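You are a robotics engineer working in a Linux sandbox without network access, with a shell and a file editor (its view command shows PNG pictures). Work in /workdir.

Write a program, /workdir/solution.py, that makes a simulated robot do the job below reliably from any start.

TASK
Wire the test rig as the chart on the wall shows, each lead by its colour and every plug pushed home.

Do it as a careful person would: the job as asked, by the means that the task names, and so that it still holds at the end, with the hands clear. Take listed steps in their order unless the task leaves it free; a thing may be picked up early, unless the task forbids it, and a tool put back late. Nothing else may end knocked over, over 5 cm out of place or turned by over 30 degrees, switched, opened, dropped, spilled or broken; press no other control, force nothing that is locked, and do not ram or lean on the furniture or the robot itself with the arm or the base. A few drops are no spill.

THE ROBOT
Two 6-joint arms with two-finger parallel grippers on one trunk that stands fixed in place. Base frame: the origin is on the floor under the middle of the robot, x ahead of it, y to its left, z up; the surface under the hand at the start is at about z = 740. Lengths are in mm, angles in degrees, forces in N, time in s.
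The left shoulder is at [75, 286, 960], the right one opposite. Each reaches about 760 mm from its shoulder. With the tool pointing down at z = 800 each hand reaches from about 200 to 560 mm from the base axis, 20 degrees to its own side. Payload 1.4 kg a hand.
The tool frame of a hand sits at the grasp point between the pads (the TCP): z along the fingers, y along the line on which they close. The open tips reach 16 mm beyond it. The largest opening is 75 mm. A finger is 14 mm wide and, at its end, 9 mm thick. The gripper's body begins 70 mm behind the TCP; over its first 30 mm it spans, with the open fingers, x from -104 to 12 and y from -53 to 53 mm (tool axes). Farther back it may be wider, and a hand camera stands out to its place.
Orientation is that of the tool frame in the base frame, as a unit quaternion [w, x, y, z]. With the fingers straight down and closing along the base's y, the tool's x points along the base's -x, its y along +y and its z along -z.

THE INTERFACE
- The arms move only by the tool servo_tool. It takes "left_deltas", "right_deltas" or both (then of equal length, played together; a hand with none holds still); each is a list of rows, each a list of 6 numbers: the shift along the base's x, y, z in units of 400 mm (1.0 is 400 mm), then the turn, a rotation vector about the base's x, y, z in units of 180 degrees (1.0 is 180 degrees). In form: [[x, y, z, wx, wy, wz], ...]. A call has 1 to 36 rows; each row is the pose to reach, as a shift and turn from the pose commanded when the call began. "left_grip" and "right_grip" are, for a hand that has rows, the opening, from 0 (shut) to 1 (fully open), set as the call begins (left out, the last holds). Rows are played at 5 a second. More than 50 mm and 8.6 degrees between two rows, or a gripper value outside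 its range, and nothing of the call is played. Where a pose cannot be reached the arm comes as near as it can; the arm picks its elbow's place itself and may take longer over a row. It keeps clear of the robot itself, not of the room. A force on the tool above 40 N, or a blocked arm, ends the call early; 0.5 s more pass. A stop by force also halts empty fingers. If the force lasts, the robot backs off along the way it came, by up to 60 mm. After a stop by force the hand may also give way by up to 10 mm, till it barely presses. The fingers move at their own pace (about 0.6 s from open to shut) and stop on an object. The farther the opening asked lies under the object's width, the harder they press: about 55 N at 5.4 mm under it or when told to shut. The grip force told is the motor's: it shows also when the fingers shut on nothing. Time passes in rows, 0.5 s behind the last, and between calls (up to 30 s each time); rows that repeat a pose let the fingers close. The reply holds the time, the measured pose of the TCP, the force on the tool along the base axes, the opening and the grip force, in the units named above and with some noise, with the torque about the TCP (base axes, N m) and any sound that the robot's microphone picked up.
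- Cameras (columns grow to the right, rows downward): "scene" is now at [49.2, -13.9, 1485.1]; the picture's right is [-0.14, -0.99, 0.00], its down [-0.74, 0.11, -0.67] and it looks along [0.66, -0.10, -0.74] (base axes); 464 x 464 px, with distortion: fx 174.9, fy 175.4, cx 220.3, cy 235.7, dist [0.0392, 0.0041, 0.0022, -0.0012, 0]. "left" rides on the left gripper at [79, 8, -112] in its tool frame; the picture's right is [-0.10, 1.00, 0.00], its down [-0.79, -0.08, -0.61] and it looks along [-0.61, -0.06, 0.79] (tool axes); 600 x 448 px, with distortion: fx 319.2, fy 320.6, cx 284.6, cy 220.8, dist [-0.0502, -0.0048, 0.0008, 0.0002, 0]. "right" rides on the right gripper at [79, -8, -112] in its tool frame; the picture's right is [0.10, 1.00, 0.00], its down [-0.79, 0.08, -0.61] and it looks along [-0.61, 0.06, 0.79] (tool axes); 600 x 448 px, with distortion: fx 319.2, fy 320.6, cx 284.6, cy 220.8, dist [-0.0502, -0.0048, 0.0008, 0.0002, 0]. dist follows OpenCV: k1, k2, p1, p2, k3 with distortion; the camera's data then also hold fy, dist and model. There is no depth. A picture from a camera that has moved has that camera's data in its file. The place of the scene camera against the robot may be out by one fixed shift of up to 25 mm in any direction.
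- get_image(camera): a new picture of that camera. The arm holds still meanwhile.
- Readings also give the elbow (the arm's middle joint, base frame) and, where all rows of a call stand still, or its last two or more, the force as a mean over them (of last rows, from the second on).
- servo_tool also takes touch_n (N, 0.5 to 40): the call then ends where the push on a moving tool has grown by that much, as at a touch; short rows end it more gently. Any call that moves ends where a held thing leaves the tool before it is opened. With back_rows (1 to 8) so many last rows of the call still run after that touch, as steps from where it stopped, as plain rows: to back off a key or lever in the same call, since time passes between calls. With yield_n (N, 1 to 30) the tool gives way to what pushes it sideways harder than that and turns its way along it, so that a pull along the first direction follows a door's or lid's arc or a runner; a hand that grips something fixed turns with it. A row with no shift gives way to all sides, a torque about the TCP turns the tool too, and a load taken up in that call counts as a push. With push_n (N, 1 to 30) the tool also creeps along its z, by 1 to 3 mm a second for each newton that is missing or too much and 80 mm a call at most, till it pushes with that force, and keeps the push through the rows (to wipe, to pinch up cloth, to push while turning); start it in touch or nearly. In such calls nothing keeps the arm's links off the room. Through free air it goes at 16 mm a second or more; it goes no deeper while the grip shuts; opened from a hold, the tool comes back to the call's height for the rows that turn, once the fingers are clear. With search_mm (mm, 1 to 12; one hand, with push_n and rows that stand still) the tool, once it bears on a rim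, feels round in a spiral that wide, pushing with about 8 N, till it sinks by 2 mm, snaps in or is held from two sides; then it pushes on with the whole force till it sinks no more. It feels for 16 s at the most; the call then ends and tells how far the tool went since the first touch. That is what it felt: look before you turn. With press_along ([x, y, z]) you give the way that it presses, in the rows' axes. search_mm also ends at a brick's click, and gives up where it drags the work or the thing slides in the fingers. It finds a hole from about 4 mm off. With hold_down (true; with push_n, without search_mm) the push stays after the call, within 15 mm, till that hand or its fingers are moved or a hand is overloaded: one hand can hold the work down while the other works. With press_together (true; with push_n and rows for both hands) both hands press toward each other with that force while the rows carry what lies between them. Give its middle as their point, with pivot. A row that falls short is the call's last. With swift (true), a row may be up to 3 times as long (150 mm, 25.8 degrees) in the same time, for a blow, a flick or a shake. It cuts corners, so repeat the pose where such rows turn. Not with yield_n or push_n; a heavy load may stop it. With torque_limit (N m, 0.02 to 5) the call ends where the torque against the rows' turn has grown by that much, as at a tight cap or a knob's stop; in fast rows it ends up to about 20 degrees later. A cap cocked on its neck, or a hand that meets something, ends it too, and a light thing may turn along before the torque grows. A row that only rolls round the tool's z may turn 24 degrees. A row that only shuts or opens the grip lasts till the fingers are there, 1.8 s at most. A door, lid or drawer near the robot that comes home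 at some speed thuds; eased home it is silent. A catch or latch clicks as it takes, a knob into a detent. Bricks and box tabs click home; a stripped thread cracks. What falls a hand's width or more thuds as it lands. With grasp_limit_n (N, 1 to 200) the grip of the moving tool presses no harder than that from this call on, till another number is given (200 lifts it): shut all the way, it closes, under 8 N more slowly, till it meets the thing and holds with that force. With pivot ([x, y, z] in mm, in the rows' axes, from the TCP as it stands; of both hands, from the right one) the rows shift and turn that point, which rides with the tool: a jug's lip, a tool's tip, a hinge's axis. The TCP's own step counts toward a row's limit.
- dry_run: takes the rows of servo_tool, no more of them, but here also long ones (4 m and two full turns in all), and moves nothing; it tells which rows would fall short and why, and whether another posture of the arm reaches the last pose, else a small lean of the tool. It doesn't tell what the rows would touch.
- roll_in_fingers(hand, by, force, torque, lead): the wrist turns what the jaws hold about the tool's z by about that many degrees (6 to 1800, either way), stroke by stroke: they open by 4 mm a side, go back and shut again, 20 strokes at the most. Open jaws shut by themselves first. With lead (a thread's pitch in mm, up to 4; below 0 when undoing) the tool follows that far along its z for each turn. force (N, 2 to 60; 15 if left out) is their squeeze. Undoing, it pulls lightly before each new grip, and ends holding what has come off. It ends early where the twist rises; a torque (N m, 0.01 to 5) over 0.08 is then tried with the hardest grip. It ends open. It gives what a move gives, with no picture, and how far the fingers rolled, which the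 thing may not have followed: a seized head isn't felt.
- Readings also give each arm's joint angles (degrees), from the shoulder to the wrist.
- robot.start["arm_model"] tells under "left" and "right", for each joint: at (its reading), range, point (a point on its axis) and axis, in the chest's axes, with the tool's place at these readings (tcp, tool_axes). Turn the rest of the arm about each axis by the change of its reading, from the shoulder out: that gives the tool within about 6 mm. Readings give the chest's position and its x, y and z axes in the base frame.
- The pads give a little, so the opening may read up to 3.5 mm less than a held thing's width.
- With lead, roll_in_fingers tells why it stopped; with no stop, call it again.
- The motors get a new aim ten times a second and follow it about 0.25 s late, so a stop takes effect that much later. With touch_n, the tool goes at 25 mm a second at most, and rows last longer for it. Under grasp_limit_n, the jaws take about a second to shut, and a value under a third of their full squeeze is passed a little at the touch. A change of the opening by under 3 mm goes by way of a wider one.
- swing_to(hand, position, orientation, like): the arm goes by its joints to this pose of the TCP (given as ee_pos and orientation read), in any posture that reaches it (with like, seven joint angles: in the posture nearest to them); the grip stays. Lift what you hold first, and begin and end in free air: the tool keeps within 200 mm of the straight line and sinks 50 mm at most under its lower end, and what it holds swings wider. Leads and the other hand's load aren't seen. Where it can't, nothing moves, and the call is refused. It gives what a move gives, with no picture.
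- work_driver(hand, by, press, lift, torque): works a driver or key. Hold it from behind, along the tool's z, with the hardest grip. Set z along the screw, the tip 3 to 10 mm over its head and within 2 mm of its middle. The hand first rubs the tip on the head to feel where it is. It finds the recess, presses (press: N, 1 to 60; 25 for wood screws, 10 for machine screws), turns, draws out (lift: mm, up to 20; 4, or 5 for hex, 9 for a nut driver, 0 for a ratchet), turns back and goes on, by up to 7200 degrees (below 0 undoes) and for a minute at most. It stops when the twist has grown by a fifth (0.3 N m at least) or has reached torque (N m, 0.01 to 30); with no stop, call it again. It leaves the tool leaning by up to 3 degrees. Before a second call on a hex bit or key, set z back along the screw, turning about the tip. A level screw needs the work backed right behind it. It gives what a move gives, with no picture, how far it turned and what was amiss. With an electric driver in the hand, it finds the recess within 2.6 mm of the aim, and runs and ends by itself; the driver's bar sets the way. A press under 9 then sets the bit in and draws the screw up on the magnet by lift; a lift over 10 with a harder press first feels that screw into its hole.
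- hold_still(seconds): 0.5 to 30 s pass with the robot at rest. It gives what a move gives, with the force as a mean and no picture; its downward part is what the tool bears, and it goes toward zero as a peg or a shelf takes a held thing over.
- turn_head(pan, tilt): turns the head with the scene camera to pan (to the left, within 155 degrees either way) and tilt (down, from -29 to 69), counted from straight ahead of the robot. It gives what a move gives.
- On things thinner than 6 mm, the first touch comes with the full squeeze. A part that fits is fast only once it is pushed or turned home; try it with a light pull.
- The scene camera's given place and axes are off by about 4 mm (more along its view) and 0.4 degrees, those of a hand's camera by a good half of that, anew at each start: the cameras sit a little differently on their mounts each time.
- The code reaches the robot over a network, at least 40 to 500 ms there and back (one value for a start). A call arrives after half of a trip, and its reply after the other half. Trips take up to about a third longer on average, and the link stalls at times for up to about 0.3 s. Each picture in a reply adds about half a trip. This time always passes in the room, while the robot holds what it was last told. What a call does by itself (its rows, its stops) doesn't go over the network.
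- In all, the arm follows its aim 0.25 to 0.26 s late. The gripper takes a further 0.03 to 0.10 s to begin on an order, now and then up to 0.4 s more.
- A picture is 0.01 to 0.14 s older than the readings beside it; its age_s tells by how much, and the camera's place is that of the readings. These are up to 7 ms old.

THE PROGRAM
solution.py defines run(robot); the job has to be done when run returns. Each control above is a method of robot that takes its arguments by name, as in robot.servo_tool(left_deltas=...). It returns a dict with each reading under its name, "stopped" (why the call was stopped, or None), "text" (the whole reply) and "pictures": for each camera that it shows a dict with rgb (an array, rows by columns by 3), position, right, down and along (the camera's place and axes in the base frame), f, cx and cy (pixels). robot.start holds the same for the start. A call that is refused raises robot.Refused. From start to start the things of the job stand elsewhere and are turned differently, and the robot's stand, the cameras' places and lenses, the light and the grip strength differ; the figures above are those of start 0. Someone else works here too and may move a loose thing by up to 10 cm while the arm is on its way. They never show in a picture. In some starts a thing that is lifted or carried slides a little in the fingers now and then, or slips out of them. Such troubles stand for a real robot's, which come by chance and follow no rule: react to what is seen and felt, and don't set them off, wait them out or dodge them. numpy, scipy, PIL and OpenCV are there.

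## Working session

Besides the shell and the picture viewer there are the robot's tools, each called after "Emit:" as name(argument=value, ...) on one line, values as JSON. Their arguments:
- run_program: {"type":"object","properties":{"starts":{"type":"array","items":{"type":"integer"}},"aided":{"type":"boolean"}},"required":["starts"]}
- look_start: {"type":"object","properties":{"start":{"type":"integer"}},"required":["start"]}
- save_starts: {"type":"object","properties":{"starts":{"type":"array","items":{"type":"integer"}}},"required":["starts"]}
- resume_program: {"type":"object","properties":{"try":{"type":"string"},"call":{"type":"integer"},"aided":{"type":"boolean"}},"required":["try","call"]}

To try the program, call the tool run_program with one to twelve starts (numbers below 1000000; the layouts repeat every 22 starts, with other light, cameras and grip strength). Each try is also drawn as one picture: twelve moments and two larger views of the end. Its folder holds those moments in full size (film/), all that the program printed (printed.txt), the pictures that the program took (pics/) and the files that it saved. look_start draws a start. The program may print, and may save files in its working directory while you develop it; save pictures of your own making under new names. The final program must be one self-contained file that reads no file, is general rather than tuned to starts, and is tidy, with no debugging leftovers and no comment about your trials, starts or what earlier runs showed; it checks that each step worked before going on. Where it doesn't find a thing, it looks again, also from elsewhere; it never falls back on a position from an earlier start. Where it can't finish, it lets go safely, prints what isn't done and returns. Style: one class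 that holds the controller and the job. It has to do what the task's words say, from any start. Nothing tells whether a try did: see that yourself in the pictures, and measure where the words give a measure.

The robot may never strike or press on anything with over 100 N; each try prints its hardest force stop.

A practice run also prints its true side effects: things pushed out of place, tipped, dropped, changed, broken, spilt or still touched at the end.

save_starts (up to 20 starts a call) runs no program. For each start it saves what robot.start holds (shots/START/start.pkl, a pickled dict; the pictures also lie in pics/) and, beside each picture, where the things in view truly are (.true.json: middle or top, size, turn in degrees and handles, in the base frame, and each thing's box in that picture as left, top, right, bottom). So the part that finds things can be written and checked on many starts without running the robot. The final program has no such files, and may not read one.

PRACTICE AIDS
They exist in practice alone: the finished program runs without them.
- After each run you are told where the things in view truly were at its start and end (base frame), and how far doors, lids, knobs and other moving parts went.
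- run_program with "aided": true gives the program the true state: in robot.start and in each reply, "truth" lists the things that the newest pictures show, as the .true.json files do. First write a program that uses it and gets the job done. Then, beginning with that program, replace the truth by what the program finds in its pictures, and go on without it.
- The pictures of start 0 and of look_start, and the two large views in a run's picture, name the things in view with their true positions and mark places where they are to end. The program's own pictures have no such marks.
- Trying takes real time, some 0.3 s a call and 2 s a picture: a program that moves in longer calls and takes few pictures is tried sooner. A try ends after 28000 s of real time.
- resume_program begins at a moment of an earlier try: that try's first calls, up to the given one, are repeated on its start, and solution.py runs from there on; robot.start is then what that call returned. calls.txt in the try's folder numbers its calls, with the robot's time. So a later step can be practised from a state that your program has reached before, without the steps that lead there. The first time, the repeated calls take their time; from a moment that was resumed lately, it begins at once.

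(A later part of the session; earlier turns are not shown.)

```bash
s=s.replace("        self.seated = set()       # sockets whose plugs were seen to be home\n","        self.seated = set()       # sockets whose plugs were seen to be home\n        self.failures = Counter()\n")
s=s.replace("tint=None,","tint=None, others=None,")
s=s.replace("if self.busy not in (None, arm):","if self.busy and self.busy is not arm:")
open('/workdir/part1.py','w').write(s)
EOF
cat > dev.py <<'EOF'


# ---- dev harness
import pickle as _pk, time as _time, traceback as _tb
class Rec:
    def __init__(s,robot): s._r=robot; s.start=robot.start; s.Refused=robot.Refused; s.log=[]; s.n=0; s.pics=0; s.last={}; s.keep('start',{},robot.start)
    def keep(s,n,k,r):
        r=dict(r); r['pictures']={c:dict(p,rgb=cv2.imencode('.png',np.ascontiguousarray(p['rgb']))[1].tobytes()) for c,p in r.get('pictures',{}).items()}
        s.log.append((n,k,r))
    def __getattr__(s,n):
        f=getattr(s._r,n)
        def g(**k):
            r=f(**k); s.n+=1; s.pics+=n=='get_image'; s.keep(n,k,r); s.last=r
            if n=='servo_tool' and ('short' in r['text'] or 'sound' in r['text']): print('   !!',[l for l in r['text'].split('\n') if 'short' in l or 'sound' in l])
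            return r
        return g
    def save(s): _pk.dump(s.log,open('rec.pkl','wb'))
def f1(v,n=1): return '['+' '.join(f'{x:.{n}f}' for x in np.ravel(v))+']'
def _note(self,*a): print(f'{getattr(self.robot,"n",0):4d}/{getattr(self.robot,"pics",0)-1:3d}',*a)
def _truth(self,colour,socket):
    T=[t for t in getattr(self.robot,'last',{}).get('truth',[]) if t['name']==colour+' plug']
    if not T: return ''
    t=min(T,key=lambda t:np.linalg.norm(carry(self.base(),t['centre'])-(-13,socket[1],0)))
    return 'T'+f1(t['centre'],0)+f" {t['yaw']} {t['tilt']}"
def _snap(self):
    return _pk.dumps({k:v for k,v in self.__dict__.items() if k not in('robot','reply','rig_edges','hand_points','snaps')})
def _mark(self,colour,socket):
    self.note('=====',colour,socket[0],'clock',self.reply['clock'],'real',round(_time.time()-_T0))
    open(f'state_{self.robot.n}.pkl','wb').write(_snap(self))
_look=RigWiring.look
def _look2(self,arm):
    if hasattr(self.robot,'keep'): self.__dict__.setdefault('snaps',[]).append((self.robot.pics,_snap(self)))
    return _look(self,arm)
RigWiring.note=_note; RigWiring.truth=_truth; RigWiring.mark=_mark; RigWiring.look=_look2
_T0=_time.time()
EOF
cat > main_dev.py <<'EOF'
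def run(robot):
    rec=Rec(robot); w=RigWiring(rec)
    try: w.run()
    except Exception: _tb.print_exc(); print(_tb.format_exc())
    finally: rec.save(); _pk.dump(w.__dict__.get('snaps'),open('snaps.pkl','wb')); print('clock',w.reply['clock'],'calls',rec.n,'pics',rec.pics,'real',round(_time.time()-_T0))
EOF
cat >> off.py <<'EOF'
def load():
    g={}; exec(open('/workdir/part1.py').read()+open('/workdir/part2.py').read()+open('/workdir/dev.py').read(),g); return g
class Moment:
    """the controller as it was just before picture k of a run"""
    def __init__(s,run,g):
        s.L=pickle.load(open(f'/workdir/runs/{run}/rec.pkl','rb')); s.snaps=dict(pickle.load(open(f'/workdir/runs/{run}/snaps.pkl','rb'))); s.g=g
        s.pics=[i for i,(n,k,r) in enumerate(s.L) if n=='get_image']; s.start=s.L[0][2]
    def reply(s,k):
        r=dict(s.L[s.pics[k]][2]); r['pictures']={c:dict(p,rgb=cv2.imdecode(np.frombuffer(p['rgb'],np.uint8),1)) for c,p in r['pictures'].items()}; return r
    def get_image(s,camera): s.last=s.reply(s.k); return s.last
    def at(s,k):
        if not hasattr(s,'w'): s.w=s.g['RigWiring'](Fake(s.start))
        w=s.w; w.__dict__.update(pickle.loads(s.snaps[k])); s.k=k; w.robot=SimpleNamespace(get_image=s.get_image,last=s.reply(k))
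        a=w.arms[s.L[s.pics[k]][1]['camera']]; return w,a,w.look(a)
from types import SimpleNamespace
EOF
cat > t13.py <<'EOF'
from off import *
globals().update(load())
import json,glob,time
R=Replay('009_start0'); w=RigWiring(R); w.state[:4]=(-530,80,-778,0)
w.find_rig_from_head()
class X: pass
def look(k=None):
    a=R.sync(w,k); a.aim=a.q; return a,_look(w,a)
w.note=lambda *a:print(*a)
a,v=look(); w.calibrate_mount(a,v)
a,v=look(); print(w.find_rig_from_hand(a,v))
a,v=look(); leads=w.read_chart(v); print(leads)
rigs={0:(557,-100,1),3:(511,-165,2),5:(498,-168,-3),6:(479,-155,0),9:(560,-56,0),10:(457,-30,-6),13:(453,-98,-5),14:(455,-47,0),16:(466,-87,-8),18:(504,-129,2),20:(447,-58,-5),21:(578,-56,0),8:(521,-179,0)}
for n,(x,y,yaw) in rigs.items():
    w=RigWiring(Fake(start(n))); w.leads=leads; w.state[:4]=difference(inverse(pose((x,y,782.5),(0,0,yaw))),np.eye(4))[[0,1,2,5]]
    for a in w.arms.values(): a.ready=True
    T=json.load(open(glob.glob(f'shots/{n}/pics/*scene*.true.json')[0]))['things']
    print('layout',n)
    for c,(dev,port) in leads.items():
        P=[w.base()@pose(t['centre'],(0,0,t['yaw']+90)) for t in T if t['name']==c+' plug']
        if len(P)<2: continue
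        P=max(P,key=lambda p:p[1,3]*dev[1]); P[2,3]=REST_Z; t=time.time()
        plan=w.plan_insertion(P,dev)
        if plan: s=f'direct {plan[0].hand} {f1(difference(plan[1],tool_pose((0,0,0)))[3:],0)}'
        else:
            try:
                arm,hold,place=w.choose_turn(P,w.resting_places(c,dev),c,dev); s=f'turn {arm.hand} {f1(difference(hold,tool_pose((0,0,0)))[3:],0)} -> {f1(place[:2,3],0)} {heading(place):.0f}'
            except Trouble as e: s=str(e)
        print('  ',c,f1((inverse(w.base())@P)[:2,3],0),round(heading(P)),s,round(time.time()-t,1),'| port ok',[bool(w.plan_insertion(pose((-110,port[1],REST_Z),(0,0,-40*np.sign(port[1]))),port))])
EOF
python t13.py
```

```text
True
chart ['red', 'blue', 'yellow', None, 'green', 'white', 'purple'] ['red', 'yellow', 'blue', 'green', 'white', 'purple']
{'red': (('BATTERY', 372.0, 'barrel'), ('POWER', 120.0, 'barrel')), 'yellow': (('JOYSTICK', 290.3, 'square'), ('B', 40.0, 'square')), 'green': (('SERVO', -208.5, 'square'), ('D', -40.0, 'square')), 'blue': (('SONAR', 208.5, 'square'), ('A', 80.0, 'square')), 'purple': (('SPEAKER', -372.0, 'jack'), ('SOUND', -120.0, 'jack')), 'white': (('CAMERA', -290.3, 'usb'), ('USB', -80.0, 'usb'))}
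layout 0
   red [334 302] 91 direct left [-4 -45 -9] 0.1 | port ok [True]
   yellow [369 306] 94 direct left [-4 -45 -9] 0.1 | port ok [True]
   green [330 -450] -85 direct right [0 -45 0] 0.0 | port ok [True]
   blue [479 286] 89 direct left [0 -40 0] 0.0 | port ok [True]
   white [377 -509] -97 direct right [0 -45 0] 0.0 | port ok [True]
layout 3
   red [299 159] 89 turn left [0 15 0] -> [-120 342] 40 0.9 | port ok [True]
   yellow [469 182] 83 the yellow plug is out of reach 0.1 | port ok [True]
   green [260 -557] -92 direct right [0 -45 0] 0.0 | port ok [True]
   blue [375 254] 99 direct right [0 -45 0] 0.2 | port ok [True]
   white [340 -478] -92 direct right [0 -45 0] 0.0 | port ok [True]
layout 5
   red [260 268] 90 direct left [-3 -35 -10] 0.2 | port ok [True]
   yellow [363 258] 88 direct left [-4 -45 -9] 0.1 | port ok [True]
   green [235 -517] -89 direct right [0 -45 0] 0.0 | port ok [True]
   blue [447 241] 87 direct left [0 -40 0] 0.0 | port ok [True]
   white [340 -511] -85 direct right [0 -45 0] 0.0 | port ok [True]
layout 6
   red [210 263] 89 turn left [0 -15 0] -> [-120 342] 40 0.8 | port ok [True]
   yellow [269 241] 94 direct right [0 -45 0] 0.2 | port ok [True]
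   green [226 -533] -85 direct right [0 -45 0] 0.0 | port ok [True]
   blue [325 258] 95 direct right [0 -45 0] 0.3 | port ok [True]
   white [296 -576] -92 direct right [0 -45 0] 0.0 | port ok [True]
layout 9
   red [329 278] 127 turn left [-3 -15 -24] -> [-120 342] 40 1.3 | port ok [True]
   yellow [383 347] 87 direct left [0 -45 0] 0.0 | port ok [True]
   green [321 -460] -93 direct right [0 -45 0] 0.0 | port ok [True]
   blue [484 357] 83 direct left [0 -45 0] 0.0 | port ok [True]
   white [495 -456] -93 direct right [0 -45 0] 0.0 | port ok [True]
layout 10
   red [248 359] 97 direct left [0 -45 0] 0.0 | port ok [True]
   yellow [281 350] 100 direct left [0 -40 0] 0.0 | port ok [True]
   green [189 -453] -93 turn right [-10 -15 1] -> [-120 -178] -40 1.2 | port ok [True]
   blue [364 233] 105 turn left [0 0 0] -> [-120 178] 40 0.6 | port ok [True]
   white [417 -356] -72 the white plug is out of reach 0.0 | port ok [True]
layout 13
   red [224 214] 93 turn left [0 0 0] -> [-120 342] 40 0.5 | port ok [True]
   yellow [275 283] 99 direct left [-3 -35 -10] 0.1 | port ok [True]
   blue [391 293] 96 direct left [-4 -45 -9] 0.1 | port ok [True]
   white [253 -507] -95 direct right [0 -45 0] 0.0 | port ok [True]
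layout 14
   red [211 349] 86 direct left [3 -35 10] 0.1 | port ok [True]
   yellow [312 285] 106 turn left [0 0 0] -> [-120 260] 40 0.5 | port ok [True]
   green [252 -446] -86 direct right [0 -45 0] 0.0 | port ok [True]
   blue [387 339] 85 direct left [0 -45 0] 0.0 | port ok [True]
   white [308 -406] -89 direct right [0 -45 0] 0.0 | port ok [True]
layout 16
   red [219 259] 94 turn left [0 -15 0] -> [-120 342] 40 0.4 | port ok [True]
   yellow [313 316] 91 direct left [0 -45 0] 0.0 | port ok [True]
   blue [410 300] 94 direct left [0 -45 0] 0.0 | port ok [True]
   white [415 -403] -65 the white plug is out of reach 0.0 | port ok [True]
layout 18
   red [314 154] 86 turn left [0 0 0] -> [-120 342] 40 0.8 | port ok [True]
   yellow [333 239] 91 direct right [0 -45 0] 0.2 | port ok [True]
   green [295 -499] -84 direct right [0 -45 0] 0.0 | port ok [True]
   blue [453 138] 91 direct right [-4 -45 -9] 0.1 | port ok [True]
   white [442 -552] -78 direct right [0 -45 0] 0.0 | port ok [True]
layout 20
   red [252 368] 91 direct left [0 -45 0] 0.0 | port ok [True]
   yellow [204 262] 92 turn left [10 -15 -1] -> [-120 260] 40 0.8 | port ok [True]
   green [226 -422] -90 direct right [0 -45 0] 0.0 | port ok [True]
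   blue [345 329] 88 direct left [0 -45 0] 0.0 | port ok [True]
   white [321 -361] -89 direct right [0 -45 0] 0.0 | port ok [True]
layout 21
   red [350 335] 88 direct left [0 -45 0] 0.0 | port ok [True]
   yellow [413 361] 83 direct left [0 -45 0] 0.0 | port ok [True]
   green [319 -468] -94 direct right [0 -45 0] 0.0 | port ok [True]
   blue [494 308] 91 direct left [0 -45 0] 0.0 | port ok [True]
   white [412 -437] -86 direct right [0 -45 0] 0.0 | port ok [True]
layout 8
   red [239 161] 100 turn left [2 15 -12] -> [-120 342] 40 1.2 | port ok [True]
   yellow [461 245] 74 direct left [0 -45 0] 0.0 | port ok [True]
   green [300 -564] -82 direct right [0 -45 0] 0.0 | port ok [True]
   blue [401 262] 91 direct left [-4 -45 -9] 0.1 | port ok [True]
   white [473 -530] -84 direct right [0 -45 0] 0.0 | port ok [True]
```

```bash
cd /workdir && ls && wc -l part1.py part2.py dev.py main_dev.py
```

```text
an1.py
an2.py
armfit.py
ba.py
ba2.py
ba3.py
base.py
col.py
dev.py
fcal.py
fing.py
job1.py
job2.py
job2b.py
job2c.py
job3.py
job4.py
kin.py
main_dev.py
mos.py
off.py
part1.py
part2.py
pics
runs
shots
solution.py
start0
t1.py
t10.py
t11.py
t12.py
t13.py
t2.py
t3.py
t4.py
t5.py
t6.py
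t7.py
t8.py
t9.py
tmp
tools.py
  835 part1.py
  523 part2.py
   35 dev.py
    5 main_dev.py
 1398 total
```

```bash
cd /workdir && sed -n 1,420p part1.py
```

```text
"""Wire the test rig as its wall chart shows.

All planning is done in the rig's frame: the origin is the middle socket of
the hub, x points into the rig, y to the left and z up (mm and degrees).
The hand cameras measure the rig, the plugs and the fingers by fitting edge
models, and these fits keep a model of the arms' reading errors up to date.
"""
import itertools
from collections import Counter
from types import SimpleNamespace

import cv2
import numpy as np
from scipy.spatial.transform import Rotation

SIDE = {"left": 1, "right": -1}

# The rig, from left to right as on the chart: name, y and kind of each socket.
PORTS = [("POWER", 120.0, "barrel"), ("A", 80.0, "square"), ("B", 40.0, "square"),
         ("C", 0.0, "square"), ("D", -40.0, "square"), ("USB", -80.0, "usb"),
         ("SOUND", -120.0, "jack")]
DEVICES = [("BATTERY", 372.0, "barrel"), ("JOYSTICK", 290.3, "square"),
           ("SONAR", 208.5, "square"), ("SERVO", -208.5, "square"),
           ("CAMERA", -290.3, "usb"), ("SPEAKER", -372.0, "jack")]
HUB_FACE = (147.4, -33.4, 31.7)       # half width, lower edge, upper edge
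DEVICE_FACE = (34.4, -34.7, 32.1)
RIG_DEPTH = 69.8
MAT_Z = -43.0

# Plugs. A plug's frame sits in the middle of its body, with x toward the tip.
KINDS = {"square": SimpleNamespace(hole=(12.4, 8.9), tip=13.0, width=17.0, round=False),
         "usb": SimpleNamespace(hole=(12.8, 5.3), tip=9.0, width=17.0, round=False),
         "barrel": SimpleNamespace(hole=(6.1, 6.1), tip=10.0, width=13.0, round=True),
         "jack": SimpleNamespace(hole=(4.1, 4.1), tip=14.0, width=13.0, round=True)}
HALF_LENGTH = 13.0
HALF_HEIGHT = 6.5
SLEEVE = 10.0
REST_Z = MAT_Z + HALF_HEIGHT          # the middle of a lying plug
LEAD_REACH = 340.0                    # about as far as a loose plug lies from its mate
HOME_GAP = 2.0                        # a plug that stands out less is past its catch
MOST_TRIES = 8                        # for each socket

# Colours as log(red / green) and log(blue / green), counted from the mat's.
TINTS = {"red": (1.6, -0.07), "yellow": (0.45, -1.8), "green": (-0.92, -0.65),
         "blue": (-0.54, 1.04), "purple": (0.72, 1.15), "white": (0.18, 0.17)}

# The chart on the wall: its middle, and from there (y, z) its pins and the ends of its lines.
CHART = np.array([85.0, 0.0, 230.0])
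CHART_PINS = np.array([(218.3, 120.2), (-218.3, 120.2), (-218.3, -120.2), (218.3, -120.2)])
CHART_PORTS = [(162.3 - 54.1 * i, 16.0) for i in range(len(PORTS))]
CHART_DEVICES = [(185.3 - 74.1 * i, -57.0) for i in range(len(DEVICES))]

# The outline of a finger in the tool frame, y counted from its inner face.
FINGER_BACK = [(6.0, 2.9, 13.2), (6.7, 7.6, -14.8), (7.5, 19.4, -44.8)]
FINGER_FRONT = [(-6.0, 0.0, 12.8), (-23.5, 0.7, -4.6), (-45.0, 2.6, -25.2)]
FINGER_END = [(6.0, 0.7, 14.7), (6.0, 1.8, 14.7)]
FINGERTIP = np.array([0.0, 0.0, 14.0])
FULL_OPENING = 75.0

# Cross-sections of a hand that is open for a plug: z, from x, to x, half width.
HAND_SHAPE = [(14, -6, 6, 17), (-12, -30, 7, 21), (-32, -51, 7, 28), (-52, -88, 8, 35),
              (-72, -100, 10, 37), (-92, -70, -14, 49), (-110, -70, -14, 49),
              (-112, -20, 98, 18), (-190, -35, 35, 35)]
STAND = (158.0, 858.0)                # the robot's stand reaches to this x and z of the base frame
TRAVEL_Z = 60.0

# The arms: joints that move, their stiffness (N m / rad), and how far (degrees)
# a command has to lead each of them to overcome its friction.
JOINTS = [0, 1, 3, 4, 5, 6]
STIFFNESS = np.array([80.0, 80.0, 80.0, 10.0, 10.0, 10.0])
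FRICTION = np.array([0.24, 0.65, 0.5, 0.25, 0.38, 0.25])
FLEX = 0.05                           # the share of a joint's strain that its reading misses


class Trouble(Exception):
    """A step did not work out."""


def pose(shift=(0, 0, 0), turn=(0, 0, 0)):
    """The 4x4 pose with this position and rotation vector."""
    result = np.eye(4)
    result[:3, :3] = Rotation.from_rotvec(np.asarray(turn, float), degrees=True).as_matrix()
    result[:3, 3] = shift
    return result


def tool_pose(position, yaw=0.0, lean=0.0):
    """A hand that points down, leans its fingers ahead and is turned by yaw."""
    return pose(position, (0, 0, yaw)) @ pose(turn=(0, 180 - lean, 0))


def difference(to, start):
    """The shift and rotation vector that lead from one pose to another."""
    turn = Rotation.from_matrix(to[:3, :3] @ start[:3, :3].T).as_rotvec(degrees=True)
    return np.r_[to[:3, 3] - start[:3, 3], turn]


def carry(frame, points):
    """Points given in a frame, expressed in that frame's parent."""
    return np.asarray(points, float) @ frame[:3, :3].T + frame[:3, 3]


def rigid(axes, position):
    """The pose nearest to these slightly noisy axes (columns)."""
    left, _, right = np.linalg.svd(axes)
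    result = pose(position)
    result[:3, :3] = left @ right
    return result


def edge(start, end, count, bright=(0, 0, 0)):
    """Samples of a straight edge: point, direction, and its brighter side if known."""
    start, end = np.asarray(start, float), np.asarray(end, float)
    points = start + np.outer((np.arange(count) + 0.5) / count, end - start)
    along = (end - start) / np.linalg.norm(end - start)
    return np.hstack([points, np.tile(np.r_[along, bright], (count, 1))])


def ramp(value, low, high):
    """0 at low and beyond, 1 at high and beyond."""
    return np.clip((value - low) / (high - low), 0.0, 1.0)


def heading(frame):
    """The direction of a frame's x axis, seen from above."""
    return np.degrees(np.arctan2(frame[1, 0], frame[0, 0]))


inverse = np.linalg.inv


class RigWiring:
    """The controller and the job."""

    def __init__(self, robot):
        self.robot = robot
        self.reply = robot.start
        # The robot's base in the rig's frame (x, y, z, yaw), then for each arm the
        # lasting and the passing part of its joints' reading errors.
        self.state = np.zeros(28)
        self.doubt = np.diag(np.r_[[25.0, 25.0, 6.0, 3.0],
                                   np.tile([1.5, 1.5, 1.5, 2.0, 2.0, 2.5] + [0.25] * 6, 2)] ** 2)
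        self.arms = {hand: self.make_arm(hand, 4 + 12 * i) for i, hand in enumerate(SIDE)}
        self.rig_edges = self.make_rig_edges()
        self.hand_points = self.make_hand_points()
        self.busy = None          # the arm that is not parked
        self.leads = {}           # colour: its device and its port, as the chart shows
        self.loose = {}           # colour: its plugs as last seen on the mat
        self.plugged = {}         # socket: the colour of the plug in it
        self.seated = set()       # sockets whose plugs were seen to be home
        self.failures = Counter()

    # ------------------------------------------------------------ kinematics

    def make_arm(self, hand, first):
        start = self.robot.start
        model = start["arm_model"][hand]
        chest = rigid(np.array(start["chest axes"], float).T, start["chest position"])
        axes = np.array(model["axis"], float)[JOINTS] @ chest[:3, :3].T
        at = np.array(model["at"], float)[JOINTS]
        arm = SimpleNamespace(
            hand=hand, at=at, q=at, aim=at, seen_at=at,
            limits=np.array(model["range"], float)[JOINTS].T,
            points=carry(chest, np.array(model["point"])[JOINTS]),
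            axes=axes / np.linalg.norm(axes, axis=1, keepdims=True),
            tool=chest @ rigid(np.array(model["tool_axes"], float).T, model["tcp"]),
            lasting=slice(first, first + 6), passing=slice(first + 6, first + 12),
            sag=np.zeros(6), ready=False, opening=start[hand + "_grip_width"], held=None)
        arm.command = arm.tool
        arm.told_mount = inverse(self.read_tool(hand)) @ self.read_camera(start["pictures"][hand])
        arm.mount = arm.told_mount
        return arm

    def read_tool(self, hand):
        w, x, y, z = self.reply[hand + "_orientation"]
        return rigid(Rotation.from_quat([x, y, z, w]).as_matrix(), self.reply[hand + "_ee_pos"])

    @staticmethod
    def read_camera(picture):
        axes = np.array([picture["right"], picture["down"], picture["along"]], float).T
        return rigid(axes, picture["position"])

    @staticmethod
    def forward(arm, q):
        """The tool's pose in the base frame, and its change per degree of each joint."""
        turns = Rotation.from_rotvec(arm.axes * (q - arm.at)[:, None], degrees=True).as_matrix()
        turn, shift, axes, points = np.eye(3), np.zeros(3), [], []
        for step, axis, point in zip(turns, arm.axes, arm.points):
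            axes.append(turn @ axis)
            points.append(turn @ point + shift)
            shift = shift + turn @ (point - step @ point)
            turn = turn @ step
        tool = np.eye(4)
        tool[:3, :3], tool[:3, 3] = turn, shift
        tool = tool @ arm.tool
        sweep = np.radians(np.cross(axes, tool[:3, 3] - np.array(points)))
        return tool, np.vstack([sweep.T, np.transpose(axes)])

    def solve(self, arm, goal, q, margin=0.0):
        """Joint angles near q for a pose in the base frame, and by how much they miss it."""
        weight = np.array([1, 1, 1, 3, 3, 3.0])
        low, high = arm.limits[0] + margin, arm.limits[1] - margin
        for _ in range(30):
            tool, jacobian = self.forward(arm, q)
            miss = difference(goal, tool) * weight
            if np.linalg.norm(miss) < 0.02:
                break
            jacobian = jacobian * weight[:, None]
            step = np.linalg.solve(jacobian.T @ jacobian + 0.02 * np.eye(6), jacobian.T @ miss)
            q = np.clip(q + step * min(1.0, 20.0 / np.abs(step).max()), low, high)
        return q, np.linalg.norm(miss)

    def base(self):
        return pose(self.state[:3], (0, 0, self.state[3]))

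    def offset(self, arm):
        return self.state[arm.lasting] + self.state[arm.passing]

    def angles(self, arm):
        """Where the joints truly are."""
        return arm.q + self.offset(arm) - FLEX * (arm.aim - arm.q)

    def tool(self, arm):
        """Where the tool truly is, in the rig's frame."""
        return self.base() @ self.forward(arm, self.angles(arm))[0]

    def posture(self, arm, goal, margin=4.0):
        """The joint readings at which the tool is truly at the goal; None if out of reach."""
        goal = inverse(self.base()) @ goal
        dx, dy = goal[:2, 3] - arm.points[0, :2]
        bearing = np.degrees(np.arctan2(dy, dx))
        yaw = np.degrees(np.arctan2(-goal[0, 1], goal[1, 1]))
        twist = (yaw - bearing + 180) % 360 - 180
        guess = np.array([bearing * arm.axes[0, 2], 30, 100, 30, 90,
                          np.clip(twist, -110, 110) * SIDE[arm.hand]])
        q, miss = self.solve(arm, goal, guess, margin)
        return q - self.offset(arm) if miss < 0.5 else None

    def sensitivity(self, arm):
        """How the tool's true pose depends on the state."""
        base = self.base()
        tool, jacobian = self.forward(arm, self.angles(arm))
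        result = np.zeros((6, len(self.state)))
        result[:3, :3] = np.eye(3)
        result[:3, 3] = np.radians(np.cross([0, 0, 1], base[:3, :3] @ tool[:3, 3]))
        result[5, 3] = 1.0
        jacobian = np.kron(np.eye(2), base[:3, :3]) @ jacobian
        result[:, arm.lasting] = result[:, arm.passing] = jacobian
        return result

    def age_errors(self, arm):
        """The passing errors fade as the arm moves on from where they were measured."""
        keep = np.ones(len(self.state))
        keep[arm.passing] = 0.9 * np.exp(-np.linalg.norm(arm.q - arm.seen_at) / 60.0)
        self.state *= keep
        self.doubt = self.doubt * np.outer(keep, keep) + np.diag(0.25 ** 2 * (1 - keep ** 2))
        arm.seen_at = arm.q

    def learn(self, sensitivity, change, doubt_after):
        """Take a measured correction of some function of the state into the state."""
        before = sensitivity @ self.doubt @ sensitivity.T
        gain = self.doubt @ sensitivity.T @ inverse(before)
        self.state += gain @ change
        self.doubt -= gain @ (before - doubt_after) @ gain.T
        self.doubt = (self.doubt + self.doubt.T) / 2

    # ---------------------------------------------------------------- motion

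    def play(self, arm, aims, opening=None):
        """Command a series of joint angles, one row each."""
        poses, last = [], arm.aim
        for aim in aims:
            span = difference(self.forward(arm, aim)[0], self.forward(arm, last)[0])
            count = int(max(np.linalg.norm(span[:3]) / 44, np.linalg.norm(span[3:]) / 7.5)) + 1
            poses += [self.forward(arm, last + (aim - last) * (i + 1) / count)[0]
                      for i in range(count)]
            last = aim
        for first in range(0, len(poses), 36):
            part = poses[first:first + 36]
            rows = [(difference(p, arm.command) / np.repeat([400.0, 180.0], 3)).tolist()
                    for p in part]
            call = {arm.hand + "_deltas": rows}
            if opening is not None and first == 0:
                call[arm.hand + "_grip"] = opening / FULL_OPENING
            self.reply = self.robot.servo_tool(**call)
            arm.command, arm.aim = part[-1], last
            self.take_readings(arm)
            if self.reply["stopped"]:
                self.regain(arm)
                raise Trouble("the arm was stopped: %s" % self.reply["stopped"])

    def take_readings(self, arm):
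        angles = np.array(self.reply[arm.hand + "_joint angles"], float)[JOINTS]
        arm.q = self.solve(arm, self.read_tool(arm.hand), angles)[0]
        arm.opening = self.reply[arm.hand + "_grip_width"]

    def regain(self, arm):
        """After a stop the robot is commanded to where it stands."""
        arm.command, arm.aim = self.read_tool(arm.hand), arm.q

    def path(self, arm, start, end, speed):
        """Joint angles that ease the tool along a straight line between two postures."""
        first, last = self.forward(arm, start)[0], self.forward(arm, end)[0]
        span = difference(last, first)
        seconds = max(np.linalg.norm(span[:3]) / speed, np.abs(end - start).max() / (speed / 5))
        count = int(5 * seconds) + 2
        result = []
        for t in np.arange(1, count + 1) / count:
            share = t * t * (3 - 2 * t)
            q = start + (end - start) * share
            goal = self.forward(arm, q)[0]
            goal[:3, 3] = first[:3, 3] + span[:3] * share
            straight, miss = self.solve(arm, goal, q, 2.0)
            result.append(straight if miss < 1 and np.abs(straight - q).max() < 30 else q)
        return result

    def drive(self, arm, postures, speed=150.0, opening=None, rest=2):
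        """Go through these postures, leading each joint by just its friction."""
        aims, start, lead = [], arm.q, arm.aim - arm.q - arm.sag
        for end in postures:
            way = np.sign(end - start) * (np.abs(end - start) > 0.08)
            lead = np.where(way == 0, np.clip(lead, -FRICTION, FRICTION), way * FRICTION)
            aims += [q + lead + arm.sag for q in self.path(arm, start, end, speed)]
            far, start = np.abs(end - start) > 1.0, end
        self.play(arm, aims + aims[-1:] * rest, opening)
        arm.sag += 0.2 * far * np.clip(postures[-1] - arm.q, -0.4, 0.4)

    def go(self, arm, *goals, speed=150.0, opening=None):
        """Move the tool through free air along these poses."""
        postures = [self.posture(arm, goal) for goal in goals]
        if any(q is None for q in postures):
            raise Trouble("a pose is out of reach")
        self.drive(arm, postures, speed, opening)

    def leverage(self, arm, q, point):
        """Joint deflections (degrees) per N at a point in the rig's frame."""
        base = self.base()
        tool, jacobian = self.forward(arm, q)
        sweep, axes = base[:3, :3] @ np.degrees(jacobian[:3]), base[:3, :3] @ jacobian[3:]
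        sweep = sweep + np.cross(axes.T, point - carry(base, tool[:3, 3])).T
        return np.degrees(sweep / 1000 / STIFFNESS).T

    def press(self, arm, goal, point, *forces):
        """Aim at a pose and, row by row, exert these forces (N) at a point by straining the joints."""
        q = self.solve(arm, inverse(self.base()) @ goal, self.angles(arm))[0]
        leverage = (1 + FLEX) * self.leverage(arm, q, point)
        self.play(arm, [q - self.offset(arm) + arm.sag + leverage @ force for force in forces])

    def grip(self, arm, opening, rows=5):
        self.play(arm, [arm.aim] * rows, opening)

    @staticmethod
    def make_hand_points():
        rings = [np.array([(x, y, z) for x in np.linspace(low, high, 5) for y in (-half, 0, half)])
                 for z, low, high, half in HAND_SHAPE]
        between = [a + (b - a) * share for a, b in zip(rings, rings[1:6]) for share in (1 / 3, 2 / 3)]
        return np.vstack(rings + between)

    def has_room(self, arm, goal, margin=4.0):
        """Whether the arm reaches a pose with its hand clear of the rig and the robot's stand."""
        x, y, z = carry(goal, self.hand_points).T
        hits = (x > 72) | ((np.abs(y) < 425) & (((x > -14) & (z < -30)) | ((x > -3) & (z < 36))
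                                                | ((x > 8) & (z < 85))))
        for socket in self.plugged:
            hits |= (x > -42) & (np.abs(y - socket[1]) < 12) & (np.abs(z) < 12)
        q = None if hits.any() else self.posture(arm, goal, margin)
        if q is None:
            return False
        x, _, z = carry(self.forward(arm, q)[0], self.hand_points).T
        return not np.any((x < STAND[0]) & (z < STAND[1]))

    def raised(self, arm, place):
        """A pose above this one from which the hand can move about freely, as a list of one or none."""
        above = place.copy()
        above[0, 3], above[2, 3] = min(place[0, 3], -55.0), max(place[2, 3], TRAVEL_Z)
        useful = np.linalg.norm(above - place) > 10 and self.posture(arm, above) is not None
        return [above] if useful else []

    def travel(self, arm, goal, opening=None):
        """Move to a pose by way of the free space above the mat."""
        if self.busy and self.busy is not arm:
            self.park(self.busy)
        self.busy = arm
        self.go(arm, *self.raised(arm, self.tool(arm)), *self.raised(arm, goal), goal,
                speed=200.0, opening=opening)

    def park(self, arm):
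        """Put an arm aside, high and clear of the mat."""
        aside = self.base() @ tool_pose((250, 480 * SIDE[arm.hand], 1000))
        if np.linalg.norm(aside[:3, 3] - self.tool(arm)[:3, 3]) > 30:
            self.go(arm, *self.raised(arm, self.tool(arm)), aside, speed=250.0)
        self.busy = None

    # -------------------------------------------------------------- pictures

    def look(self, arm):
        """A new picture from a hand, with all that is needed to measure in it."""
        picture = self.robot.get_image(camera=arm.hand)["pictures"][arm.hand]
        arm.q = self.solve(arm, self.read_camera(picture) @ inverse(arm.told_mount), arm.q)[0]
        self.age_errors(arm)
        view = self.make_view(picture, self.tool(arm) @ arm.mount)
        view.free = self.clear_of_gripper(view, arm)
        return view

    @staticmethod
    def make_view(picture, camera):
        rgb = picture["rgb"].astype(np.float32)
        lens = np.array([[picture["f"], 0, picture["cx"]],
                         [0, picture.get("fy", picture["f"]), picture["cy"]], [0, 0, 1.0]])
        return SimpleNamespace(
            rgb=rgb, soft=np.sqrt(rgb + 4) / 4, camera=camera, lens=lens, tint=None, others=None,
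            dist=np.array(picture.get("dist", np.zeros(5)), float),
            free=np.ones(rgb.shape[:2], np.uint8))

    @staticmethod
    def project(view, points):
        """Pixels of points given in the camera's frame."""
        depth = np.maximum(points[..., 2], 1e-3)
        x, y = (np.clip(points[..., i] / depth, -3, 3) for i in (0, 1))
        k1, k2, p1, p2 = view.dist[:4]
```

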